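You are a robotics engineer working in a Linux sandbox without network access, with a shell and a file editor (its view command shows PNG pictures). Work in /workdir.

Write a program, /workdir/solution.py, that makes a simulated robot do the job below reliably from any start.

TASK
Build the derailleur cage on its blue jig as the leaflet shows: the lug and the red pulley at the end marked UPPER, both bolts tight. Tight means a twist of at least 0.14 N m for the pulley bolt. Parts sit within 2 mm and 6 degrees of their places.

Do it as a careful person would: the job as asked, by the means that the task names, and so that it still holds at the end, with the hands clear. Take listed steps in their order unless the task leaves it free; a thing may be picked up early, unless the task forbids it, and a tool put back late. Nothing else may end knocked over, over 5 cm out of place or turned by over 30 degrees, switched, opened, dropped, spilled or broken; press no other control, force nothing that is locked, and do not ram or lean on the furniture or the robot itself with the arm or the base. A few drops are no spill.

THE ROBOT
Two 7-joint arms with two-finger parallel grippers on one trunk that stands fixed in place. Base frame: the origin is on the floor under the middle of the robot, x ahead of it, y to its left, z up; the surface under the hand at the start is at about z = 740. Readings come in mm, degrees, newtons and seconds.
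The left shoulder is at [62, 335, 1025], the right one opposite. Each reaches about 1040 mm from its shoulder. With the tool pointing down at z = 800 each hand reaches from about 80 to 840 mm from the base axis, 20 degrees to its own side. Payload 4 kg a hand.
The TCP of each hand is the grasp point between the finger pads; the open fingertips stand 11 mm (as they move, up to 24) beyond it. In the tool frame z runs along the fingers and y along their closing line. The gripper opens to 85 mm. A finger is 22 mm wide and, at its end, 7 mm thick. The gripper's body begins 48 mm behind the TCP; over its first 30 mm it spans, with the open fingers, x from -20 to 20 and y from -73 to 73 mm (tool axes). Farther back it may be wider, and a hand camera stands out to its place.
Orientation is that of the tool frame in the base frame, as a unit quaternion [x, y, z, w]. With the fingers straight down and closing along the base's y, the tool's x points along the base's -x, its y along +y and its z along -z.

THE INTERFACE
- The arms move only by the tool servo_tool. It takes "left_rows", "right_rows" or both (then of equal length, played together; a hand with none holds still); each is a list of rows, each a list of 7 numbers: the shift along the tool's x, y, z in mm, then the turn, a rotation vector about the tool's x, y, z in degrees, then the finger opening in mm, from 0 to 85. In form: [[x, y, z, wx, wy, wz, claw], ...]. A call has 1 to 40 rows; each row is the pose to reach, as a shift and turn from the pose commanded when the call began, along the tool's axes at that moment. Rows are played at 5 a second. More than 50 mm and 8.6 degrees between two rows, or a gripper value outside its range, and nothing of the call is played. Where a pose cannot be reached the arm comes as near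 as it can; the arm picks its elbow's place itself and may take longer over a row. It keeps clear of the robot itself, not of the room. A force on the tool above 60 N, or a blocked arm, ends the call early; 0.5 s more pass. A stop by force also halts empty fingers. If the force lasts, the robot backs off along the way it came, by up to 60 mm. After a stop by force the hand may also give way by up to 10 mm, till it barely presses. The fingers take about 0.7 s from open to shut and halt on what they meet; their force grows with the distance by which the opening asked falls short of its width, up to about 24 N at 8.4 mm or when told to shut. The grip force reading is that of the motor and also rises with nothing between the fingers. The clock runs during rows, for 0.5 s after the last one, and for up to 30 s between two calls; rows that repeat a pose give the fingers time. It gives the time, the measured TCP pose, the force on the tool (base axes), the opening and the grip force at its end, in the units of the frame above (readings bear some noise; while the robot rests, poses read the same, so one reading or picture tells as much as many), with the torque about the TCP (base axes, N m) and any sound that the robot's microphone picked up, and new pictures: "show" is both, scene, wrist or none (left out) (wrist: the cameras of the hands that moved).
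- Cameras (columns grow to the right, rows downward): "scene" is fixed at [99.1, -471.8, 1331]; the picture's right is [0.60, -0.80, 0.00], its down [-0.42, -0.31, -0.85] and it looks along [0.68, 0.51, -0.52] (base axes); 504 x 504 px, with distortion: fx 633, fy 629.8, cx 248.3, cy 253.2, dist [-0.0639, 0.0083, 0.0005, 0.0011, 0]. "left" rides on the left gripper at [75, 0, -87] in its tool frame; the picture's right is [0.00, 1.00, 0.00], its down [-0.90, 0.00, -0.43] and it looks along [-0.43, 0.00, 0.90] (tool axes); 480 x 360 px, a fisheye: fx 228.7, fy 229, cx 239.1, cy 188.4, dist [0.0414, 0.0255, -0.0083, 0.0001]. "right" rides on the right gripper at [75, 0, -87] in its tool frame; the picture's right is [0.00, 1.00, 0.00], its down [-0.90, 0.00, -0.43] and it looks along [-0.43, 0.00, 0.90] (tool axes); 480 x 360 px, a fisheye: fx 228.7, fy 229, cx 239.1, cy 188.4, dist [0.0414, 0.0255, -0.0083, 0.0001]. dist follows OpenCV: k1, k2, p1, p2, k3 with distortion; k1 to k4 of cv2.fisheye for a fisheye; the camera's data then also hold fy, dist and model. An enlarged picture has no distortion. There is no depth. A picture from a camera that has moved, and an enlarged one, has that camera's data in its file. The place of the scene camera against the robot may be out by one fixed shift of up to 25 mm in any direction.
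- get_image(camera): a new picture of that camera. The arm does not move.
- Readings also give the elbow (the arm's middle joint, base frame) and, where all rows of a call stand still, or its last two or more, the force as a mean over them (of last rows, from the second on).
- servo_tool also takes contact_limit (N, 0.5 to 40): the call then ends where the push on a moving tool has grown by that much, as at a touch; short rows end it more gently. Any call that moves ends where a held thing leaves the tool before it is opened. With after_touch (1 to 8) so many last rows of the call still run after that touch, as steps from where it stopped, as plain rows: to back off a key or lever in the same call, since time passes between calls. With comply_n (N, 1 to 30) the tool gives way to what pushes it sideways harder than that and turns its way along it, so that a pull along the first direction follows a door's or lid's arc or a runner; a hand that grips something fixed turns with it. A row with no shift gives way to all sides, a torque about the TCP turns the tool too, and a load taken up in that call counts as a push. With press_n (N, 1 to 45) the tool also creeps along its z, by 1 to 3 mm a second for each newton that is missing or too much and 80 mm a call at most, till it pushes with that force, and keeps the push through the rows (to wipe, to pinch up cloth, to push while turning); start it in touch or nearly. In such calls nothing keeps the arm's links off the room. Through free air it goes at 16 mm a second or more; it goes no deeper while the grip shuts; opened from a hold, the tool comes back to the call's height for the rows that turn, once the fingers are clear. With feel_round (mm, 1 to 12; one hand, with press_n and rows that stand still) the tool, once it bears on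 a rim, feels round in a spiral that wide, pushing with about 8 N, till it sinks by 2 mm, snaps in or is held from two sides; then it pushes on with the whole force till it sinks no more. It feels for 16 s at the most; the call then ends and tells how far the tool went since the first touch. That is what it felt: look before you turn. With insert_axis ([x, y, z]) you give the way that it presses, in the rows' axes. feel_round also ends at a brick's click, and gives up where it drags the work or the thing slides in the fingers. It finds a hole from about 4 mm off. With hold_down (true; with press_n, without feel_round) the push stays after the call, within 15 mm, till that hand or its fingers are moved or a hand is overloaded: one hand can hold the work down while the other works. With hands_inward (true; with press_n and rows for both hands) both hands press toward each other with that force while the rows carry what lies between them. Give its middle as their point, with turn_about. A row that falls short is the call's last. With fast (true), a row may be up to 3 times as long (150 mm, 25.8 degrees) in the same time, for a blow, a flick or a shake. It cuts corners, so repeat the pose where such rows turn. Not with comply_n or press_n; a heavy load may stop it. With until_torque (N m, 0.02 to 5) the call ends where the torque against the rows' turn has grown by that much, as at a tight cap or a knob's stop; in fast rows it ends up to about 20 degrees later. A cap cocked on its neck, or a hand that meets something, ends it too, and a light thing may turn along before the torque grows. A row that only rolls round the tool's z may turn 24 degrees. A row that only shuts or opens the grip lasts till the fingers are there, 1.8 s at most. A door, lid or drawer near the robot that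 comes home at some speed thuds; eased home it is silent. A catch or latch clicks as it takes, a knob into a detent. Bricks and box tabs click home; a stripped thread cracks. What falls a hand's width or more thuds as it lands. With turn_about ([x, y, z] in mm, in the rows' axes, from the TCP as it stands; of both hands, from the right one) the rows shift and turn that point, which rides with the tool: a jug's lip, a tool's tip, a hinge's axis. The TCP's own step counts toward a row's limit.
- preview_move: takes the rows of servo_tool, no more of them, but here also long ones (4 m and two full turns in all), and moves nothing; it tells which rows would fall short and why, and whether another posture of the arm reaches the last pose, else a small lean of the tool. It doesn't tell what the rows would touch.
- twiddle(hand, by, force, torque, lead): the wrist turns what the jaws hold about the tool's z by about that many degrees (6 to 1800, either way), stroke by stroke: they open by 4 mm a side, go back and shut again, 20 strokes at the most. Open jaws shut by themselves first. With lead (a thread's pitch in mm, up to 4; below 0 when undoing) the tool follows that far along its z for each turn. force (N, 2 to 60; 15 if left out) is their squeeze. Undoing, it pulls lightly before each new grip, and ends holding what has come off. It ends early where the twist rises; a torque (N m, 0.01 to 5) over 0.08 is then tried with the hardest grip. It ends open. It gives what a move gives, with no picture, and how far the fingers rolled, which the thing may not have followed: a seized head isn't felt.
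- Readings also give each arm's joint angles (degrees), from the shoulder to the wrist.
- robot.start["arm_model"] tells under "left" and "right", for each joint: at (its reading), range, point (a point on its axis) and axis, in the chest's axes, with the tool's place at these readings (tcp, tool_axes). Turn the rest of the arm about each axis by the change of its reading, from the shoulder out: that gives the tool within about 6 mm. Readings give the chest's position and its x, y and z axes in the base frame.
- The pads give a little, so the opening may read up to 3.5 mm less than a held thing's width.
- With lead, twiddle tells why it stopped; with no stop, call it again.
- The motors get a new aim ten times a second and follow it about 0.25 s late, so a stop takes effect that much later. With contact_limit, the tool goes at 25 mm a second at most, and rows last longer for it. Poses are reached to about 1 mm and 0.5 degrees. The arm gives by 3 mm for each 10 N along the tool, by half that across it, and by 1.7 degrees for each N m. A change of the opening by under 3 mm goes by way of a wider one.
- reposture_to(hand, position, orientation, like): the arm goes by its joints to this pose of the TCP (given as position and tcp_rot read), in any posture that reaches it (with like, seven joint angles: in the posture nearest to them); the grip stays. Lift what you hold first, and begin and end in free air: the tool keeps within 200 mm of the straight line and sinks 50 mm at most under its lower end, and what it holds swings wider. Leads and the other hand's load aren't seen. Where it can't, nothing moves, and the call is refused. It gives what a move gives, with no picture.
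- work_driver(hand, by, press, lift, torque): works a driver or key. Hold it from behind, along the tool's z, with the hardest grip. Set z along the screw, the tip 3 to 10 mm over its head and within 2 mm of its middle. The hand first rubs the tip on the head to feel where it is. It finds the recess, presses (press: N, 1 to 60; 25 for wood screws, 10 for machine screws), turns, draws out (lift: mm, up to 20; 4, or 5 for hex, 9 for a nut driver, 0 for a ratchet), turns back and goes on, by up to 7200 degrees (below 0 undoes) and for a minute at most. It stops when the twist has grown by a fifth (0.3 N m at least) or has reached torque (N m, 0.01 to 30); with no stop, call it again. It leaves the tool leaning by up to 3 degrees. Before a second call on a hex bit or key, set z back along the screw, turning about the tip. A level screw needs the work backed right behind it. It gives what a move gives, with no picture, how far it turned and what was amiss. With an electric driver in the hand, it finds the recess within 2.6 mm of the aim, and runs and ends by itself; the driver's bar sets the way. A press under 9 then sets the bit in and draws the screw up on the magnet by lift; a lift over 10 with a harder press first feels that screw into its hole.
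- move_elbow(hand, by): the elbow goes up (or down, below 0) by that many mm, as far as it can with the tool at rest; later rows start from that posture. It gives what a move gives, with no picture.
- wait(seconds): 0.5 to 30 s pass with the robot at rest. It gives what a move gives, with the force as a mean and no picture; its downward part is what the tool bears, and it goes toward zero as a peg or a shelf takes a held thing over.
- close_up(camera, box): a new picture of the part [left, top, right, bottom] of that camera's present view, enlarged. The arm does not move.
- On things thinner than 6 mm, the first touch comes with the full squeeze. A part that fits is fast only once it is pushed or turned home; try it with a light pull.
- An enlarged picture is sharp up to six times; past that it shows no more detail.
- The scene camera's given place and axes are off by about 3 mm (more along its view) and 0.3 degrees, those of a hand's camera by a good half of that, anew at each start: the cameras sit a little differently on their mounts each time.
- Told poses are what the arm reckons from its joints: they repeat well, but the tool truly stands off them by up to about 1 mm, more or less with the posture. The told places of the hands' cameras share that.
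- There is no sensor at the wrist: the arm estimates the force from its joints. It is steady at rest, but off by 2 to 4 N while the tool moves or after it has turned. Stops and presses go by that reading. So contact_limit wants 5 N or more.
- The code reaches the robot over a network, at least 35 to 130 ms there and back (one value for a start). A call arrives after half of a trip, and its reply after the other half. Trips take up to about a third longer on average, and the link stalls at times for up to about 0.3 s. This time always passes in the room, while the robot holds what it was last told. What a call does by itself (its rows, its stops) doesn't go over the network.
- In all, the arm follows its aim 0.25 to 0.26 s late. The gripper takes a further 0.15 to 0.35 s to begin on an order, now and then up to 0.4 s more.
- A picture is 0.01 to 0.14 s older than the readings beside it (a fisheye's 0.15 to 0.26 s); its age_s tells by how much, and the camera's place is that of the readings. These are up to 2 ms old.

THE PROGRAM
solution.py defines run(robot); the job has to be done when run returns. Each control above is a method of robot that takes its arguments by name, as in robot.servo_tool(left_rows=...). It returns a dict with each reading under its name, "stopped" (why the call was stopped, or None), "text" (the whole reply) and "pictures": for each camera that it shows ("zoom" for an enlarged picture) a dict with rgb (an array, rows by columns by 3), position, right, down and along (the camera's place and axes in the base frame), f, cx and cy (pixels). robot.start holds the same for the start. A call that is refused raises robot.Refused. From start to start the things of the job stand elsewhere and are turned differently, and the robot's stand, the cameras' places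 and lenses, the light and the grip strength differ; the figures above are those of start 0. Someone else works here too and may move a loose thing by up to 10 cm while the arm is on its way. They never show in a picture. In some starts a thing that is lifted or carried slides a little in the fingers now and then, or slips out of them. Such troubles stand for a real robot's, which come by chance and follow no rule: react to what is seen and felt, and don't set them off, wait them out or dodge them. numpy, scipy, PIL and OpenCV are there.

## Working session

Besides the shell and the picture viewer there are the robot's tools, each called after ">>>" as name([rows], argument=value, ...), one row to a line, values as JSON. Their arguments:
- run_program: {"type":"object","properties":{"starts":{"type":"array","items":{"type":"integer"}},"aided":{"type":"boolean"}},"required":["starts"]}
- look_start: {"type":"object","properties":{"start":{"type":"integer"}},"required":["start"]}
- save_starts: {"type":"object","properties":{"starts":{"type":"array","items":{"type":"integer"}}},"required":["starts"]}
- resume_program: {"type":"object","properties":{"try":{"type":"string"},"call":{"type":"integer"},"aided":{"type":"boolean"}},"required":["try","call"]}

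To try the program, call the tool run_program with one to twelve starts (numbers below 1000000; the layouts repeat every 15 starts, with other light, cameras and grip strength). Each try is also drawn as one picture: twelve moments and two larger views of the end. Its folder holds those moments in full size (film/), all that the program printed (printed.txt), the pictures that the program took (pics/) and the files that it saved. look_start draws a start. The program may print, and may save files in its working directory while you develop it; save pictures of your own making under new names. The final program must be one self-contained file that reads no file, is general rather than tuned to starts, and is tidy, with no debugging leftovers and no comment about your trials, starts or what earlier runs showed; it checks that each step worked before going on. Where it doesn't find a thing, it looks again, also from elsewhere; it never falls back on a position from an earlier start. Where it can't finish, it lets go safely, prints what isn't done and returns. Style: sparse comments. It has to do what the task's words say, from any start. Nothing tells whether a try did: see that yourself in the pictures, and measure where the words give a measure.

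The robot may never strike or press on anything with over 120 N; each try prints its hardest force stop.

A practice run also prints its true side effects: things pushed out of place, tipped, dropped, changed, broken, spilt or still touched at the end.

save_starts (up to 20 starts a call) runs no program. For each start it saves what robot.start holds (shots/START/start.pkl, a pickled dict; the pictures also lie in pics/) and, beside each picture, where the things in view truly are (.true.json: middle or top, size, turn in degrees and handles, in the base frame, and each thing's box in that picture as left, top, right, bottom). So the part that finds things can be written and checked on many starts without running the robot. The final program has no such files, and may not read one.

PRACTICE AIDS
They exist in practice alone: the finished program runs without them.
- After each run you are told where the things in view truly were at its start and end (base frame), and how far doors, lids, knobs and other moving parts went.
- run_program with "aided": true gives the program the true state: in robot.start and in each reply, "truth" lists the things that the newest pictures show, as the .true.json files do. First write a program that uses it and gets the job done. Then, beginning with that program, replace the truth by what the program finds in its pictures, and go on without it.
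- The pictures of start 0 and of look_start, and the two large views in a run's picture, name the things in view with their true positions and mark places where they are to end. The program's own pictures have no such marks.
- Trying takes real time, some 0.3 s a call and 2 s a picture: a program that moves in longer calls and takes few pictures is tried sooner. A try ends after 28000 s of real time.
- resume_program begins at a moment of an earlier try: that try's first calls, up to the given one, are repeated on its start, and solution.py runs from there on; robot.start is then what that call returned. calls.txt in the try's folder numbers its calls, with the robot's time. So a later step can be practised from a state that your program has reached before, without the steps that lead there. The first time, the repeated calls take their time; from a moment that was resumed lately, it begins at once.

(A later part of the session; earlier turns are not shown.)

```bash
cd /workdir; cat src/d_parts.py src/e_bench.py src/f_find.py
```

```text
# ---------------------------------------------------------------- shapes of the parts

POST_X, POST_TOP, POST_BORE = 46., 12.5, 2.21
PIN_X, PIN_TOP, JIG_SEAT, JIG_BASE = 11., 41.5, 34., 6.
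JIG_HALF = (75., 35.)
TRAY_HALF, TRAY_TOP, TRAY_REST = (100., 80.), 8., 20.
BOLT_TIP, BOLT_LYING = -12., 78.5


def silhouette(contour, eye, low, high, chamfer):
    """The edges at which a chamfered slab with this contour ends, seen from the eye."""
    outward = contour[:, 6:]
    above = eye[2] - (low + high) / 2 + 1e-6
    slope = -((eye - contour[:, :3]) * outward).sum(1) / above
    steep = abs(slope) < 1
    edges = contour.copy()
    edges[:, 2] = np.where(slope > 0, high - chamfer * steep, low + chamfer * steep)
    edges[:, :3] -= outward * chamfer * ~steep[:, None]
    edges[:, 6:] = unit(outward + slope[:, None] * EZ)
    return edges


def cylinder(eye, radius, low, high, chamfer, count=40, centre=(0, 0, 0)):
    edges = [silhouette(arc(centre, radius, count), eye, low, high, chamfer)]
    toward = unit(eye - centre)
    flank = int(norm(toward[:2]) * (high - low - 2 * chamfer) * count / (7 * radius))
    for side in (-1, 1) if flank > 1 else ():
        out = side * unit(np.cross(EZ, toward))
        foot = centre + radius * out
        edges.append(line(foot + (low + chamfer) * EZ, foot + (high - chamfer) * EZ, flank, out))
    return np.vstack(edges)


def bore(eye, centre, radius, half, chamfer, count):
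    edges = silhouette(arc(centre, radius, count, hole=True), eye, -half, half, chamfer)
    way = eye - edges[:, :3]
    mouth = edges[:, :2] + way[:, :2] * (np.sign(eye[2]) * half - edges[:, 2:3]) / (way[:, 2:] + 1e-6)
    return edges[np.linalg.norm(mouth - vec(*centre)[:2], axis=1) < radius + chamfer + .01]


def both_sides(x0, x1, y, count, hole=False):
    return np.vstack([line((x0, side * y, 0), (x1, side * y, 0), count, (-side if hole else side) * EY)
                      for side in (-1, 1)])


def shield_outline(eye):
    return np.vstack([cylinder(eye, 10, -.8, .8, .4, 60),
                      arc((0, 0, .8 * np.sign(eye[2])), 3.9, 16, hole=True)])


def bush_outline(eye):
    return np.vstack([cylinder(eye, 6, -2.5, 2.5, .45, 48), bore(eye, (0, 0, 0), 3.5, 2.5, .45, 20)])


def head_face(eye):
    return np.vstack([arc((0, 0, -.2), 3.85, 36), arc((0, 0, 0), 2.55, 24, hole=True)])


def head_outline(eye):
    return placed(head_face(eye), Pose(3 * EZ))


def bit_outline(eye):
    out = level(heading(eye) + 90)
    flanks = [line(2.15 * side * out + 1.5 * EZ, 2.15 * side * out + 14 * EZ, 12, side * out) for side in (-1, 1)]
    return np.vstack([*flanks, arc((0, 0, 0), 2.1, 14, heading(eye) - 50, heading(eye) + 50)])


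def bolt_outline(eye):
    """The flank of the head mirrors the table, so its end faces count wherever they show."""
    facing = unit(eye)[2]
    shank = cylinder(eye, 2.45, BOLT_TIP, -2, .8, 24)
    way = eye - shank[:, :3]
    under_head = shank[:, :2] + way[:, :2] * (-2 - shank[:, 2:3]) / (way[:, 2:] + 1e-6)
    shank = shank[(shank[:, 2] < -3) & ((np.linalg.norm(under_head, axis=1) > 4.3) | (facing < 0))]
    if facing > .75:
        return np.vstack([shank, head_outline(eye)])
    if facing < -.5:
        return np.vstack([shank, arc((0, 0, -1.9), 4.05, 32, heading(eye) - 145, heading(eye) + 145)])
    return np.vstack([shank, cylinder(eye, 4.1, -2, 3, .35, 40)])


def pulley_outline(teeth, radius):
    tooth = [line((radius, -.7, 0), (radius, .7, 0), 2, EX)]
    for side in (-1, 1):
        tooth.append(line((radius - .8, 1.68 * side, 0), (radius - 3.2, 2.2 * side, 0), 2, unit((.22, side, 0))))
    root = level(180 / teeth)
    tooth.append(arc((radius - 2.2) * root, 4, 3, 150 + 180 / teeth, 210 + 180 / teeth, hole=True))
    contour = np.vstack([placed(np.vstack(tooth), Pose(R=rot(360 * k / teeth * EZ))) for k in range(teeth)])

    def outline(eye):
        return silhouette(contour, eye, -1.1, 1.1, .3)
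    return outline


def post_mouth(eye, centre=(0, 0, 0)):
    return arc(centre, POST_BORE, 30, hole=True)


OUTER_CONTOUR = np.vstack([both_sides(-28, 28, 10, 14), arc((-POST_X, 0, 0), 16, 30, 65, 295),
                           arc((POST_X, 0, 0), 16, 12, 10, 115), arc((62.8, -14.1, 0), 8, 12, -110, 30),
                           both_sides(21, 29, 2.6, 3, True), both_sides(-29, -21, 2.6, 3, True)])
INNER_CONTOUR = np.vstack([both_sides(-32, 32, 10, 14), arc((-POST_X, 0, 0), 13, 24, 70, 290),
                           arc((POST_X, 0, 0), 13, 24, -110, 110),
                           both_sides(8, 23, 2.6, 5, True), both_sides(-23, -8, 2.6, 5, True)])


def outer_outline(eye):
    edges = silhouette(OUTER_CONTOUR, eye, -1.5, 1.5, .35)
    mouths = [post_mouth(eye, (x, 0, POST_TOP)) for x in (-POST_X, POST_X) if unit(eye)[2] > .3]
    return np.vstack([edges, *mouths])


def inner_outline(eye):
    return np.vstack([silhouette(INNER_CONTOUR, eye, -1.5, 1.5, .35),
                      *(bore(eye, (side * POST_X, 0, 0), 3.6, 1.5, .35, 12) for side in (-1, 1))])


def slab_contour(half_length, half_width, count):
    ends = placed(both_sides(8 - half_width, half_width - 8, half_length, count), Pose(R=rot(90 * EZ)))
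    return np.vstack([both_sides(8 - half_length, half_length - 8, half_width, count), ends])


def jig_base_outline(eye):
    return silhouette(slab_contour(*JIG_HALF, 16), eye, 0, JIG_BASE, .5)


def tray_outline(eye):
    return silhouette(slab_contour(*TRAY_HALF, 20), eye, 0, TRAY_TOP, .5)


def jig_top_outline(eye):
    edges = []
    for side in (-1, 1):
        edges += [arc((side * POST_X, 0, JIG_SEAT), 11, 30), arc((side * PIN_X, 0, PIN_TOP), 1.65, 16),
                  cylinder(eye, 3, JIG_SEAT, PIN_TOP - 3, 0, 20, vec(side * PIN_X, 0, 0))]
    return np.vstack(edges)


class Solid:
    """A box, grown by a radius in its own x and y."""

    def __init__(self, pose, half, radius=0.):
        self.pose, self.half, self.radius = pose, vec(*half), radius

    def moved(self, pose):
        return Solid(pose @ self.pose, self.half, self.radius)

    def rim(self):
        ring = arc((0, 0, 0), self.radius, 24) if self.radius else both_sides(-self.half[0], *self.half[:2], 20)
        return self.pose(np.vstack([ring[:, :3] + side * self.half[2] * EZ for side in (-1, 1)]))

    def distance(self, points):
        x, y, z = np.moveaxis(abs(self.pose.local(points)) - self.half, -1, 0)
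        return corner_distance(corner_distance(x, y) - self.radius, z)


def corner_distance(a, b):
    return np.where((a > 0) & (b > 0), np.sqrt(a * a + b * b), np.maximum(a, b))


def disc(x, y, radius, low, high):
    return Solid(Pose((x, y, (low + high) / 2)), (0, 0, (high - low) / 2), radius)


def clearance(solids, points, enough=30.):
    """The distance from each point to the nearest solid, as far as it matters."""
    points = np.asarray(points, float)
    low, high = points.reshape(-1, 3).min(0), points.reshape(-1, 3).max(0)
    nearest = np.full(points.shape[:-1], enough)
    for solid in solids:
        if solid.distance((low + high) / 2) < norm(high - low) / 2 + enough:
            nearest = np.minimum(nearest, solid.distance(points))
    return nearest


def turned(period, step):
    return [rot(yaw * EZ) for yaw in np.arange(0, period - 1e-6, step)]


def tipped(tilts, step=30):
    return [rot(yaw * EZ) @ rot(tilt * EY) for tilt in tilts for yaw in range(0, 360, step)]


class Kind:
    """A sort of part. `under` is how far below its middle the fingertips may reach."""

    def __init__(self, name, outline, solids, width, under, resting, leaning=(), teeth=0):
        self.name, self.outline, self.solids, self.teeth = name, outline, solids, teeth
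        self.width, self.under, self.resting, self.leaning = width, under, resting, list(leaning)
        self.hull = np.vstack([solid.rim() for solid in solids])
        self.reach, self.foot = np.linalg.norm(self.hull, axis=1).max(), -self.hull[:, 2].min()
        self.is_large, self.is_plate = self.reach > 20, self.reach > 50
        self.contrast = 2. if self.is_plate else 3.5


def pulley(name, teeth, radius):
    return Kind(name, pulley_outline(teeth, radius), [disc(0, 0, radius, -1.1, 1.1), disc(0, 0, 9, -2.5, 2.5)],
                2 * radius, 8, turned(360 / teeth, 60 / teeth), teeth=teeth)


def plate_solids(boss):
    return [Solid(Pose(), (POST_X, 10, 1.5))] + [disc(x, 0, boss, -1.5, 1.5) for x in (-POST_X, POST_X)]


SHIELD = Kind('dust shield', shield_outline, [disc(0, 0, 10, -.85, .85)], 20, 2.8, [np.eye(3)],
              tipped((25, 45, 65)) + tipped((88,), 10))
BUSH = Kind('bush', bush_outline, [disc(0, 0, 6, -2.5, 2.5)], 12, 4, [np.eye(3)], tipped((40, 90)))
BOLT = Kind('bolt', bolt_outline, [disc(0, 0, 4, -3, 3), disc(0, 0, 2, BOLT_TIP, -3)], 8, 8,
            [np.eye(3), rot(180 * EX)], tipped((25, 55, 125, 155)) + tipped((BOLT_LYING,), 12))
BOLT_CORE = Kind('bolt', lambda eye: bolt_outline(eye) * np.r_[.8, .8, np.ones(7)], BOLT.solids, 8, 8,
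                 tipped((BOLT_LYING,), 12))
HEAD = Kind('bolt head', head_outline, BOLT.solids, 8, 1, [np.eye(3)])
DRIVER = Kind('driver', bit_outline, [disc(0, 0, 13.5, 64, 135.5), disc(0, 0, 2.5, 0, 64)], 26, 13, [np.eye(3)])
RED, PURPLE = pulley('red pulley', 11, 24.5), pulley('purple pulley', 13, 28.5)
OUTER = Kind('outer plate', outer_outline, plate_solids(16) + [disc(62.8, -14.1, 8, -1.5, 1.5)]
             + [disc(x, 0, 3, 1.5, POST_TOP) for x in (-POST_X, POST_X)], 20, 7, turned(360, 4))
INNER = Kind('inner plate', inner_outline, plate_solids(13), 20, 4, turned(180, 4),
             [R @ rot(35 * EX) for R in turned(360, 4)])


class Part:
    def __init__(self, kind, pose):
        self.kind, self.pose = kind, pose

    @property
    def solids(self):
        return [solid.moved(self.pose) for solid in self.kind.solids]

    @property
    def bottom(self):
        return self.pose(self.kind.hull)[:, 2].min()


# ---------------------------------------------------------------- the jig, the trays and what stands around

TABLE = 740.
DRIVER_TUBE, TUBE_TOP, TUBE_DEPTH = (70., -48.), 53.5, 45.
JIG = [Solid(Pose(), (17, 7.5, JIG_SEAT)), *(disc(x, 0, 11, 0, JIG_SEAT) for x in (-POST_X, POST_X))]
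PARTS_TRAY = [*(disc(-72, y, 5.6, 0, TRAY_REST) for y in (-57, -19, 19, 57)),
              *(disc(-38, y, 5, 0, TRAY_REST) for y in (-40, 40)),
              *(disc(10, y, 9, 0, TRAY_REST) for y in (-38, 40)),
              *(disc(68, y, 4, 0, 23) for y in (15, 55)), disc(*DRIVER_TUBE, 10, 0, TUBE_TOP)]
PLATE_TRAY = [Solid(Pose((x, y, 0)), (half, 3.8, TRAY_REST)) for x, half in ((-50, 20), (45, 15.5)) for y in (-27, 27)]


class Trouble(Exception):
    """A setback that another attempt may overcome."""


class Stuck(Exception):
    """The job cannot go on."""


def cool_patches(view, centre, half, excess, known=()):
    """Outlines of the large areas that are bluer than the wood, each with whether it is darker too."""
    top, held = view.from_above(centre, half, 2.)
    if held.mean() < .05:
        return []
    rgb = smooth(top.rgb, .8) + 10
    coolness = np.log(rgb[..., 2] / rgb[..., 0])
    mask = held & (coolness > np.percentile(coolness[held], 25) + excess)
    mask &= (rgb[..., 0] < 255) | (rgb[..., 2] > 230)
    wood = np.median(rgb[..., 0][held & ~mask])
    mask &= clearance(known, top.on_plane(np.dstack(np.indices(mask.shape)[::-1]), centre[2])) > 8
    filled = np.zeros(mask.shape, np.uint8)
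    cv2.drawContours(filled, outer_contours(mask), -1, 1, -1)
    patches, neck = [], np.ones((15, 15), np.uint8)
    for core in outer_contours(cv2.erode(filled, neck)):
        inside = cv2.dilate(cv2.drawContours(np.zeros_like(filled), [core], -1, 1, -1), neck) > 0
        patches.append((top.on_plane(outer_contours(inside)[0][:, 0], centre[2])[:, :2].astype(np.float32),
                        np.median(rgb[..., 0][inside]) < .7 * wood))
    return patches


def rectangle(patch):
    middle, sides, yaw = cv2.minAreaRect(patch)
    return Pose((*middle, TABLE), rot((yaw + 90 * (sides[1] > sides[0])) * EZ)), vec(max(sides), min(sides)) / 2


def slabs(views, centre, window, half, excesses):
    """Rough poses of the rectangles of that size."""
    found = []
    for view in views:
        for excess in excesses:
            for patch, _ in cool_patches(view, centre, window, excess):
                pose, size = rectangle(patch)
                found.append((norm(size - half), pose))
    poses = []
    for error, pose in sorted(found, key=lambda entry: entry[0]):
        if error < 11 and all(gap(pose.p, other.p) > 30 for other in poses):
            poses.append(pose)
    return poses


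def fit_slab(views, outline, pose):
    return fit_pose(colour_sights(views), outline, pose, (9, 9, .01, .01, .01, 5), (6, 4, 2, 1.2), 8.)[0]


def brightness(views, points):
    values = [sample(view.rgb, view.project(points))[view.shows(points)] for view in views]
    return float(np.vstack([*values, np.zeros((1, 3))]).mean())


def labelled_end_first(views, base):
    """The jig's frame: seen from the side of the labels, UPPER (x) is on the left."""
    labels = np.array([(x * side, y, JIG_BASE) for side in (-1, 1) for x in range(32, 62, 2) for y in range(19, 29)])
    frames = [base, base @ Pose(R=rot(180 * EZ))]
    return max(frames, key=lambda frame: brightness(views, frame(labels)))


def neighbour_solids(patch, dark, toward):
    """A long edge that faces the work is the foot of a standing card; another dark patch is a tray of tall things."""
    hull = cv2.approxPolyDP(cv2.convexHull(patch), 4, True)[:, 0]
    corners = np.c_[hull, np.full(len(hull), TABLE)]
    a, b = max(zip(corners, np.roll(corners, -1, 0)), key=lambda edge: np.cross(edge[1] - toward, edge[0] - toward)[2])
    if norm(b - a) > 250:
        frame = Pose((a + b) / 2, rot(heading(b - a) * EZ) @ rot(-20 * EX))
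        return [Solid(frame @ Pose((0, 75, 140)), (norm(b - a) / 2 + 8, 75, 146))]
    pose, half = rectangle(patch)
    return [Solid(pose, (*half, 120))] if dark else []


class Bench:
    """What is known to stand where."""

    def __init__(self, jig, plate_tray, parts_tray, views):
        self.jig, self.plate_tray, self.parts_tray = jig, plate_tray, parts_tray
        self.loose, self.fitted, self.neighbours, self.failed_poses = [], {}, [], []
        self.place_fixtures()
        own = np.array([slab.pose.p + 10 * EZ for slab in self.slabs])
        for view in views:
            for patch, dark in cool_patches(view, jig.p + 100 * EX, vec(250, 480), .25, self.slabs):
                self.neighbours += [s for s in neighbour_solids(patch, dark, jig.p) if s.distance(own).min() > 70]
        self.place_fixtures()

    def place_fixtures(self):
        jig, trays = self.jig, (self.plate_tray, self.parts_tray)
        self.slabs = [Solid(jig, (*JIG_HALF, JIG_BASE))] + [Solid(tray, (*TRAY_HALF, TRAY_TOP)) for tray in trays]
        self.fixed = self.slabs + self.neighbours + [Solid(Pose(jig.p - 50 * EZ), (2000, 2000, 50))]
        for frame, solids in zip((jig, *trays), (JIG, PLATE_TRAY, PARTS_TRAY)):
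            self.fixed += [solid.moved(frame) for solid in solids]
        self.tube_mouth = self.parts_tray((*DRIVER_TUBE, TUBE_TOP))
        self.driver = Part(DRIVER, Pose(self.tube_mouth - TUBE_DEPTH * EZ)).solids
        self.screws = [disc(*(slab.half[:2] - 7.5) * (x, y), 4, 0, slab.half[2] + 2).moved(slab.pose)
                       for slab in self.slabs for x in (-1, 1) for y in (-1, 1)]

    def solids(self, loose=True, without=None):
        parts = [*self.fitted.values(), *(self.loose if loose else [])]
        return self.fixed + self.driver + [solid for part in parts if part is not without for solid in part.solids]

    def free_spot(self):
        spots = [self.jig((x, y, 0)) for y in (150, 110) for x in (0, -45, 45)]
        others = [solid for part in self.loose for solid in part.solids]
        return max(spots, key=lambda spot: clearance(others, spot, 80.))

    def floor_at(self, point):
        return TABLE + max([0.] + [slab.half[2] for slab in self.slabs if slab.distance(at_height(point, TABLE)) < 0])


def recognise_bench(views):
    for pose in slabs(views, vec(640, 0, TABLE + JIG_BASE), vec(300, 550), JIG_HALF, (1., 1.15, 1.3)):
        jig = labelled_end_first(views, fit_slab(views, jig_base_outline, pose))
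        rough = slabs(views, jig.p + TRAY_TOP * EZ, vec(250, 400), TRAY_HALF, (.3, .45))
        trays = [fit_slab(views, tray_outline, tray) for tray in rough if gap(tray.p, jig.p) < 260]
        if len(trays) == 2:
            trays = [Pose(tray.p, rot(wrap(tray.yaw, 180) * EZ)) for tray in trays]
            return Bench(jig, *sorted(trays, key=lambda tray: -jig.local(tray.p)[0]), views)
    return None


# ---------------------------------------------------------------- finding the parts

SEARCH_LEVEL, LIKELY, SURE = TABLE + 16, .52, .65


def upright(kind, R):
    """Of the attitudes that look alike, the one with the part's axis up."""
    return R @ rot(180 * EX) if R[2, 2] < 0 and kind not in (BOLT, BOLT_CORE, OUTER) else R


def levelled(R):
    return rot(heading(R[:, 0] + np.cross(R[:, 1], EZ)) * EZ)


def fit_part(views, kind, pose, spread):
    pixel = 1 / min(view.scale(pose.p) for view in views)
    reaches = np.maximum((1.2, .7, .4, .25), pixel * vec(4, 3, 2, 2))
    return fit_pose(colour_sights(views), kind.outline, pose, spread, reaches)[0]


def agreement(views, kind, pose, span=.6):
    return float(np.mean([slide_search(view, kind.outline, [pose], span, kind.contrast)[0][0] for view in views]))


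def settled(bench, kind, pose):
    """Puts a measured pose down on the surface next to it."""
    hull = pose(kind.hull)
    lowest = hull[hull[:, 2].argmin()]
    rise = min((height - lowest[2] for height in (TABLE, bench.floor_at(lowest), bench.floor_at(pose.p),
                                                  TABLE + TRAY_REST)), key=abs)
    return pose.shifted(rise * EZ) if -3 < rise < 6 else pose


def stable(bench, kind, pose):
    """Whether something bears the part; a tilted one needs that on both sides."""
    hull = pose(np.vstack([kind.hull, kind.hull * (.5, .5, 1)]))
    borne = hull[clearance(bench.solids(loose=False), hull) < 2.5]
    if len(borne) == 0 or not 7 < tilt_of(pose.axis) < 75:
        return len(borne) > 0
    return np.ptp(borne[:, 2]) > 5 and borne[:, 2].min() < TABLE + TRAY_TOP + 2


def matches(views, kind, poses, span):
    """Scores and places at which each of these poses fits both pictures best."""
    found = []
    for (score, pose), (other_score, other) in zip(*(slide_search(view, kind.outline, poses, span, kind.contrast)
                                                     for view in views)):
        point, miss = crossing([view.pose.p for view in views], [pose.p, other.p])
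        found.append((score + other_score - .2 * max(miss - .7, 0), Pose(point, pose.R)))
    return found


def triangulate(bench, views, kind, guess, span):
    """How well the part fits two pictures, and its pose."""
    attitudes = kind.resting + kind.leaning
    if kind.is_plate:
        attitudes = [rot((guess.yaw + turn) * EZ) @ R for R in attitudes if abs(R[0, 0]) > .9999
                     for turn in np.arange(-6, 7)]
    guesses = matches(views, kind, [Pose(guess.p, R) for R in attitudes], span)
    fits = []
    for flat in (True, False):
        ranked = sorted((guess for guess in guesses if (abs(guess[1].axis[2]) > .999) == flat), key=lambda g: -g[0])
        for _, guess in ranked[:2 if flat else 3]:
            pose = fit_part(views, kind, guess, (3, 3, 3, *[.01 if flat else 15] * 2, 5))
            lying = kind in (BOLT, BOLT_CORE) and 67 < tilt_of(pose.axis) < 100
            pose.R = tipping(pose, BOLT_LYING) @ pose.R if lying else upright(kind, pose.R)
            if flat or 7 < tilt_of(pose.axis) < 173:
                seen, pose = pose, settled(bench, kind, pose)
                score = agreement(views, kind, seen) - .04 * (not flat) - .03 * max(norm(pose.p - seen.p) - 1.5, 0)
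                faint = lying or kind is BOLT and pose.axis[2] < -.99
                fits.append((score + (.16 * faint if stable(bench, kind, pose) else -.15), pose))
    if kind is BOLT and bench.floor_at(guess.p) == TABLE:
        fits.append(triangulate(bench, [view.by_hue() for view in views], BOLT_CORE, guess, max(span, 6)))
    return best_of(fits)


def central(views, point):
    return min(views, key=lambda view: abs(view.project(point) - view.size / 2).max())


def large_hints(view, kind):
    attitudes = kind.resting + kind.leaning[:len(kind.leaning) // 2]
    hits = sightings(view, kind.outline, attitudes, SEARCH_LEVEL, kind.reach / 45, kind.contrast, .22)
    return sorted(hits, key=lambda hit: -hit[0])[:12]


def small_hints(spots, kind):
    """Spots of about the part's size, and the ends of larger ones, where it may touch something else."""
    hints = []
    for spot in spots:
        pose, (long, short) = rectangle(spot)
        spare = long - kind.width / 2
        if -.15 * kind.width - 1 < spare < 12 and short > .12 * kind.width:
            for shift in (0, -spare, spare) if spare > 2.5 else (0,):
                place = at_height(pose(shift * EX), SEARCH_LEVEL)
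                hints.append((short / long - abs(spare) / 3, Pose(place - kind.solids[0].half[2] * EZ)))
    return hints


def paired(bench, eyes, hints):
    """Where hints from two stations meet, the likeliest first."""
    places = []
    for score, pose in hints[0]:
        for other_score, other in hints[1]:
            if gap(pose.p, other.p) < 25:
                place, miss = crossing(eyes, [pose.p, other.p])
                if miss < 2.5 and -8 < place[2] - bench.floor_at(place) < 55:
                    places.append((score + other_score - .1 * miss, Pose(place, pose.R)))
    return [pose for _, pose in sorted(places, key=lambda entry: -entry[0])]


def inventory(bench, stations, wanted, mistaken):
    """The loose parts in the pictures from two stations: of each a wide picture, then enlarged ones."""
    spots = [[spot for view in views[1:] for spot in bright_spots(view, SEARCH_LEVEL)] for views in stations]
    others = [*bench.fitted.values(), *(part for part in bench.loose if part.kind not in wanted)]
    known = bench.screws + [solid for part in others for solid in part.solids]
    found = []
    for kind, count in wanted.items():
        hints = [large_hints(views[0], kind) if kind.is_large else small_hints(seen, kind)
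                 for views, seen in zip(stations, spots)]
        wrong = [part.pose.p for part in mistaken if part.kind is kind]
        tried = [place for place in wrong if sum(gap(place, other) < 3 for other in wrong) > 1]
        for guess in paired(bench, [views[0].pose.p for views in stations], hints):
            if count == 0 or len(tried) > 15:
                break
            if (any(gap(guess.p, place) < 3 for place in tried) or clearance(bench.fixed, guess.p) < -6
                    or clearance(known, guess.p + np.outer(np.arange(-3, 12), EZ)).min() < .5):
                continue
            tried.append(guess.p)
            views = [views[0] if kind.is_large else central(views[1:], guess.p) for views in stations]
            score, pose = triangulate(bench, views, kind, guess, 3 + kind.reach / 20)
            note('   seen', kind.name, pose.p, tilt_of(pose.axis), pose.yaw, score)  #D
            if score > LIKELY and clearance(bench.fixed + known, pose.p) > 0:
                found.append((score, Part(kind, pose)))
                if score > SURE:
                    known, count = known + found[-1][1].solids, count - 1
    parts = []
    for _, part in sorted(found, key=lambda entry: -entry[0] - .2 * entry[1].kind.is_large):
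        apart = all(clearance(other.solids, at_height(part.pose.p, other.pose.p[2])) > 0 for other in parts)
        if apart and sum(other.kind is part.kind for other in parts) < wanted[part.kind]:
            parts.append(part)
    return parts
```

```bash
cd /workdir; cat src/g_plan.py src/h_cell.py
```

```text
# ---------------------------------------------------------------- choosing grips and routes

UPPER_ARM, FOREARM, WRIST, FULL_REACH = 420., 315., 309.5, 727.
LEANS, OFFSETS = (-35, -30, -25, -20, -10, 0, 5, 10, 15, 20, 25, 30, 40, 50, 58), (0, -4, 4, -7.5, 7.5, -9.2, 9.2)
HOVER = 30.


def strain(arm, pose):
    """How awkward a pose is for the arm with its elbow up; infinite where it is out of reach."""
    way = pose.p - WRIST * pose.axis - arm.shoulder
    reach = norm(way)
    if not 300 < reach < FULL_REACH:
        return np.inf
    dip = np.degrees(np.arccos((reach ** 2 + FOREARM ** 2 - UPPER_ARM ** 2) / (2 * reach * FOREARM)))
    wrist = (rot(heading(way) * EZ) @ rot((tilt_of(way / reach) + dip) * EY)).T @ pose.R
    roll, bend, twist = abs(heading(wrist[:, 2])), tilt_of(wrist[:, 2]), abs(heading(wrist[2]))
    if roll > 135 or not 13 < bend < 112 or twist > 148 or abs(arm.yaw_of(pose.R)) > 170:
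        return np.inf
    excesses = ((reach - 600) / 400, (reach - 705) / 25, (25 - bend) / 10, (roll - 70) / 60, (twist - 115) / 30,
                (-arm.side * heading(way) - 48) / 8)
    return twist / 300 + np.maximum(excesses, 0).sum()


def within_reach(arm, pose):
    way = pose.p - WRIST * pose.axis - arm.shoulder
    excess = norm(way[:2]) - np.sqrt(max((FULL_REACH - 1) ** 2 - way[2] ** 2, 0))
    return pose.shifted(-max(excess, 0) * level(heading(way)))


def grid(*axes):
    return np.stack(np.meshgrid(*axes), -1).reshape(-1, len(axes)).astype(float)


def mirrored(points):
    return np.vstack([points, points * np.r_[1, -1, np.ones(points.shape[1] - 2)]])


def tip_points(opening, width):
    across = np.linspace(-11, 11, 7)
    return mirrored(np.vstack([grid(across, width / 2 + 1.5, tip_length(width)),
                               grid(across, opening / 2 + vec(2, 7), tip_length(opening))]))


@lru_cache(None)
def hand_points(opening):
    """Rows of a point on the hand behind the fingertips and the room that it wants."""
    half, tip = opening / 2, tip_length(opening)
    fingers = [grid(across, half + out, tip - back, 1.5 + back / 6) for back in (5.5, 10, 16, 26)
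               for across, out in (((-11, 11), vec(2, 7)), ((-7, 0, 7), 10 + back / 4))]
    return mirrored(np.vstack([
        *fingers, grid((-16, 16), (half + 5, half + 24), tip - 40, 8), grid((-20, 20), (25, half + 36), -36, 12),
        grid((-21, 21), (12, 36, half / 2 + 52), -58, 14), grid((50, 78, 105), (0, 24), (-74, -102, -130), 14),
        grid((-38, 0, 38), (15, 44), (-85, -120, -170, -230, -300), 14), grid(-65, (0, 28), (-110, -150), 14),
        grid(85, (15, 45), (-160, -210), 14)]))


def freedom(solids, poses, points):
    """The least share of its wanted room that a point has in any of these poses."""
    return (clearance(solids, [pose(points[:, :3]) for pose in poses]) / points[:, 3]).min()


def crowding(share):
    return 6 * max(1 - share, 0) ** 2 if share > .3 else np.inf


def hidden(solids, hand, point):
    sight = point + np.outer(np.arange(8, 130, 6), unit(hand(CAMERA_MOUNT.p) - point))
    return clearance(solids, sight).min() < 2.5


def way_out(grasp):
    """Upward, as far as the open fingers allow."""
    return unit(EZ - grasp.R[2, 1] * grasp.R[:, 1])


def cheapest(options, surcharge):
    """The least total of (cost, option) pairs, working out surcharges only while they can still win."""
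    best = np.inf, None
    for cost, option in sorted(options, key=lambda entry: entry[0]):
        if cost >= best[0]:
            break
        extra, result = surcharge(*option)
        if cost + extra < best[0]:
            best = cost + extra, result
    return best


Plan = namedtuple('Plan', 'arm grasp drop opening shallow')


def plan_transfer(bench, arms, part, frames, target, yaws, under):
    """The cheapest grip that takes one of the frames on the part to upright at the target, and its cost.

    The fingers close along the frame's y. `yaws` gives for each frame the yaws that it may end at."""
    kind = part.kind
    solids, least = bench.solids(without=part), -.3 * kind.solids[0].half[2]
    at_part, at_target = ([s for s in solids if s.distance(p) < 260] for p in (part.pose.p, target))

    def grip(lean, offset):
        sin, cos = level(lean)[1::-1]
        depth = min((under - 11 * abs(sin) - offset * sin) / cos, 5 + kind.is_large)
        bite = depth - 7 * abs(sin) * (kind.teeth > 0)
        return Pose(-tool_axes(0, lean) @ (offset, 0, tip_length(kind.width) - depth), tool_axes(0, lean)), bite

    def weakness(bite):
        return min(max(2.5 - bite, 0) ** 1.7, 1.9 if kind is SHIELD else 6)

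    def tightness(near, pose, opening):
        tips = clearance(near, pose(tip_points(opening, kind.width)) + 2.2 * EZ).min() / 2.4
        room = min(tips, freedom(near, [pose, pose.shifted(HOVER * way_out(pose))], hand_points(opening)))
        return crowding(room) + sum(norm(old.p - pose.p) < 20 and norm(old.R - pose.R) < .3 for old in bench.failed_poses)

    @lru_cache(None)
    def drop(arm, lean, offset, ends):
        poses = [Pose(target, rot(yaw * EZ)) @ grips[lean, offset][0] for yaw in ends]
        return cheapest([(strain(arm, pose.shifted(HOVER * EZ)), [pose]) for pose in poses],
                        lambda pose: (tightness(at_target, pose, kind.width + 5), pose))

    def pick(arm, lean, offset, frame, ends, opening):
        cost, end = drop(arm, lean, offset, ends)
        if end is None:
            return cost, None
        grasp, bite = Pose(part.pose.p, frame) @ grips[lean, offset][0], grips[lean, offset][1]
        backs = np.arange(0, bite - least, .3)
        tips = grasp(tip_points(opening, kind.width)) - backs[:, None, None] * grasp.axis
        free = backs[clearance(at_part, tips, 3.).min(1) > .2]
        if len(free) == 0:
            return np.inf, None
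        grasp, bite = grasp.shifted(-free[0] * grasp.axis), bite - free[0]
        cost += tightness(at_part, grasp, opening) + 2 * hidden(at_part, grasp.shifted(HOVER * EZ), part.pose.p)
        shallow = free[0] > 0 and bite < 1.5
        # The flat ends of the fingers ride over a thin part on the floor; only their lower corners get hold of it.
        if shallow and kind is SHIELD:
            cost += 4 * (offset * grasp.R[2, 0] > -1.5) + 2 * (abs(offset) < 9) + 2 * (abs(grasp.R[2, 0]) > .45)
        return cost + weakness(bite) - weakness(bite + free[0]), Plan(arm, grasp, end, opening, shallow)

    grips = {(lean, offset): grip(lean, offset) for lean in LEANS for offset in OFFSETS[:1 if kind.teeth else None]}
    options = []
    for arm, (frame, ends), lean in product(arms, zip(frames, yaws), LEANS):
        hover = (Pose(part.pose.p, frame) @ grips[lean, 0][0]).shifted(HOVER * EZ)
        slant = tilt_of(-hover.axis)
        cost = strain(arm, hover) if slant < 63 else np.inf
        cost += abs(lean - 12) / 40 + max(slant - 25, 0) / 40 + 2 * abs(hover.R[2, 1]) + .4 * arm.parked
        cost += min(norm(hover.R - arm.aim.R) + gap(hover.p, arm.aim.p) / 100, .7)
        for offset, spare in product(OFFSETS, (8, 4)):
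            bite = grips.get((lean, offset), (None, least))[1]
            if bite > least:
                options.append((cost + (offset / 10) ** 2 + weakness(bite) + .6 * (spare < 8),
                                (arm, lean, offset, frame, ends, kind.width + spare)))
    return cheapest(options, pick)


def grip_yaws(kind):
    if kind.is_plate:
        return 0, 180
    return tuple(np.arange(90, 450, 180 / kind.teeth if kind.teeth else 15))


def plan_fitting(bench, arms, part, seat):
    kind, yaws = part.kind, grip_yaws(part.kind)
    if kind is INNER:
        yaws = sorted(yaws, key=lambda yaw: abs(wrap(part.pose.yaw + yaw - seat.yaw)))
    ends = [tuple(seat.yaw + vec(*([yaw] if kind is OUTER else yaws))) for yaw in yaws]
    under = kind.under + 4 * (kind is BOLT and tilt_of(part.pose.axis) > 45)
    return plan_transfer(bench, arms, part, [part.pose.R @ rot(yaw * EZ) for yaw in yaws], seat.p, ends, under)


def plan_laying(bench, arms, part):
    """Takes an awkward part to a free spot, where it falls flat; a bolt crosswise."""
    kind, tilt = part.kind, tilt_of(part.pose.axis)
    frames = [levelled(part.pose.R) @ rot(yaw * EZ) for yaw in grip_yaws(kind)]
    if kind is BOLT and tilt > 150:
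        frames = [frame @ rot(turn * EY) for frame in frames for turn in (58, -58)]
    elif not kind.is_plate and tilt > 10:
        turn = 0 if kind is BOLT else max(tilt - 35, 0)
        frames = [rot(heading(part.pose.axis) * EZ) @ rot(turn * EY) @ rot(yaw * EZ) for yaw in (0, 180)]
    ends = [(-85, 85) if kind is BOLT else (-90, -45, 0, 45, 90)] * len(frames)
    height = part.pose.p[2] - part.bottom + 7
    return plan_transfer(bench, arms, part, frames, bench.free_spot() + height * EZ, ends, height - .3)


def overhead(arm, point):
    return within_reach(arm, Pose(point + (tip_length(0) + HOVER) * EZ, tool_axes(heading(point - arm.shoulder))))


def side_look(bench, arm, hover, point, sideways=0):
    """A second pose, near the hover pose, from which the camera sees the point."""
    yaw, solids = arm.yaw_of(hover.R), bench.solids()
    options = []
    for rank, turn in enumerate((90, -90, 180, 0) if sideways else (180, 130, -130, 90, -90, 0)):
        for rise in (25, 70):
            pose = within_reach(arm, hover.shifted(rise * EZ + (sideways or 55) * level(yaw + turn)))
            options.append((strain(arm, pose) + .3 * rank + rise / 50 - gap(pose.p, hover.p) / 20, [pose]))

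    def surcharge(pose):
        room = min(freedom(solids, [pose], hand_points(30.)), clearance(solids, pose(tip_points(30, 0))).min() / 12)
        return crowding(room) + 3 * hidden(solids, pose, point + 2 * EZ), pose
    return cheapest(options, surcharge)[1] or within_reach(arm, hover.shifted(70 * EZ))


def route(bench, arm, goal, opening, load):
    """Up, across at the lowest clear height, and down."""
    hand, solids = hand_points(round(opening)), bench.solids()
    outer = np.vstack([tip_points(opening, 0), *load])
    points = np.vstack([hand, np.c_[outer, np.full(len(outer), 2.)]])
    far = gap(arm.aim.p, goal.p) > 90
    wide = np.c_[points[:, :3], np.maximum(points[:, 3], 14 if far else 5)]
    options = []
    for rise, back in product(np.arange(0, 280, 20), (0, 50)):
        height = max(arm.aim.p[2], goal.p[2], (TABLE + 85) * far) + rise
        corners = [Pose(at_height(end.p - back * unit(end.p - arm.shoulder), height), end.R) for end in (arm.aim, goal)]
        poses = [within_reach(arm, pose) for pose in arm.path(corners + [goal], 12)]
        across = [pose for pose in poses if pose.p[2] > height - .1]
        share = min(freedom(solids, poses, points), freedom(solids, across, wide))
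        options.append((share, [within_reach(arm, pose) for pose in arm.path(corners + [goal], 30)[:-1]] + [goal]))
        if share > min(1., freedom(solids, [arm.aim, goal], points)) - .1:
            break
    return best_of(options)[1]


# ---------------------------------------------------------------- moving about and looking around

STATIONS = (((-130, 70), (-20, -60)), ((-70, 15), (-70, -125)), ((0, 60), (-140, -90)), ((-50, 70), (-90, -80)),
            ((-140, 20), (-10, -70)))


class Cell:
    """The robot at its bench."""

    def __init__(self, robot):
        self.arms = [Arm(robot, name) for name in ('left', 'right')]
        self.bench = self.plan = None
        self.missing = {OUTER: 1, INNER: 1, PURPLE: 1, RED: 1, SHIELD: 4, BUSH: 2, BOLT: 2}
        self.last_seen, self.mistaken, self.stations, self.stowing_yaw = {}, [], cycle(STATIONS), 0.

    def other(self, arm):
        return self.arms[arm is self.arms[0]]

    def travel(self, arm, goal, claw=None, alone=True):
        if alone:
            self.park(self.other(arm))
        claw = arm.claw if claw is None else claw
        load = [arm.held.pose(arm.held.kind.hull[::3])] if arm.held else []
        poses = route(self.bench, arm, goal, max(claw, arm.opening), load)
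        arm.parked = False
        if claw > arm.claw + 12 and arm.aim.p[2] < TABLE + 110:
            arm.move(*poses[:len(poses) // 2 + 1])
            poses = poses[len(poses) // 2:]
        if not arm.move(*poses, claw=claw, settle=2) and not arm.move(goal, settle=2, contact_limit=12):
            raise Trouble(f'the {arm.name} hand did not get where it was sent')

    def park(self, arm):
        if not arm.parked:
            self.travel(arm, Pose((340, self.bench.jig.p[1] - 45 + 435 * arm.side, 1010), tool_axes(0)), alone=False)
            arm.parked = True

    def find_bench(self):
        for arm in self.arms:
            arm.calibrate()
        for x, y, lean in ((520, 200, 30), (560, 150, 22), (480, 260, 28)):
            views = []
            for arm in self.arms:
                arm.move(Pose((x, y * arm.side, 1010), tool_axes(0, lean)), settle=2)
                if not arm.calibrated:
                    arm.calibrate()
                views.append(arm.look())
            keep('bench', views=views)  #D
            self.bench = recognise_bench(views)
            if self.bench:
                return
        raise Trouble('the jig and its trays are not in sight')

    def survey(self, centre, kinds):
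        """Looks from two stations for parts of these kinds around a place."""
        bench, centre = self.bench, at_height(centre, TABLE + 10)
        arm = min(self.arms, key=lambda arm: gap(arm.shoulder, centre) + 40 * arm.parked)
        small = not all(kind.is_large for kind in kinds)
        stations = []
        for x, y in next(self.stations):
            poses = [Pose(centre + (x, y * arm.side, 290) - R @ CAMERA_MOUNT.p, R)
                     for R in (tool_axes(0, lean) for lean in (25, 15, 5))]
            poses = [within_reach(arm, pose) for pose in poses]
            self.travel(arm, min(poses, key=lambda pose: max(strain(arm, pose), 2)), WIDE_OPEN)
            tiles = grid((-115, 0, 115), (-115, 0, 115), 0) if small else []
            stations.append([arm.zoom(centre, 170 if small else 140)] + [arm.zoom(centre + tile, 75) for tile in tiles])
        bench.loose = [part for part in bench.loose if part.kind not in kinds or gap(part.pose.p, centre) > 200]
        keep('survey', stations=stations, kinds=[k.name for k in kinds], centre=centre)  #D
        for part in inventory(bench, stations, {kind: self.missing[kind] for kind in kinds}, self.mistaken):
            bench.loose = [old for old in bench.loose if gap(old.pose.p, part.pose.p) > 5] + [part]
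            judge('found', part)  #D
        return [views[0] for views in stations]

    def take_stock(self):
        bench = self.bench
        views = self.survey(bench.plate_tray.p, [INNER, OUTER])
        bench.plate_tray = fit_slab(views, tray_outline, bench.plate_tray)
        views = self.survey(bench.parts_tray((30, 15, 0)), [PURPLE, RED, SHIELD, BUSH, BOLT])
        bench.parts_tray = fit_slab(views, tray_outline, bench.parts_tray)
        bench.place_fixtures()

    def find(self, kind):
        """The loose parts of a kind; where none is known, it looks until it has one."""
        bench = self.bench
        home = bench.plate_tray if kind.is_plate else bench.parts_tray
        places = [self.last_seen.get(kind, home((60, 15, 0))), bench.jig((0, -50, 0)), home((-130, 30, 0)),
                  home((0, 130 * np.sign(home.p[1] - bench.jig.p[1]), 0)), bench.jig((110, 150, 0)),
                  2 * bench.jig.p - home.p]
        for place in places[:1] + 2 * places:
            if any(part.kind is kind for part in bench.loose):
                break
            self.survey(place, [kind])
        return [part for part in bench.loose if part.kind is kind]

    def inspect(self, arm, hover, kind, guess, claw, sideways=0):
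        """The part's pose, seen from beside the hover pose and from there; None where it is not there."""
        views = []
        for pose in (side_look(self.bench, arm, hover, guess.p, sideways), hover):
            self.travel(arm, pose, claw)
            views.append(arm.zoom(guess.p, kind.reach + 12))
        score, pose = triangulate(self.bench, views, kind, guess, 7)
        note('inspect', kind.name, pose.p - guess.p, tilt_of(pose.axis), score)  #D
        keep('inspect', views=views, kind=kind.name, guess=guess, fit=pose, score=score)  #D
        return pose if score > LIKELY - .07 else None

    def measure(self, arm, outline, guess, radius, spots=((0, 0, 0),), floor=5.):
        """The pose of something level, from enlarged pictures of some spots on it."""
        views = [arm.zoom(guess(spot), radius) for spot in spots]
        shifts = [slide_search(view, outline, [guess], 5, floor)[0] for view in views]
        pose = guess.shifted(np.mean([found.p - guess.p for _, found in shifts], 0))
        pose, share = fit_pose(colour_sights(views), outline, pose, (3, 3, .01, .01, .01, 2), (1.6, 1., .5, .3, .25))
        note('measure', pose.p, pose.p - guess.p, pose.yaw, np.array([s for s, _ in shifts]), share)  #D
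        keep('measure', views=views, outline=outline.__name__, guess=guess, fit=pose)  #D
        return pose if best_of(shifts)[0] > .3 + floor / 50 else None
```

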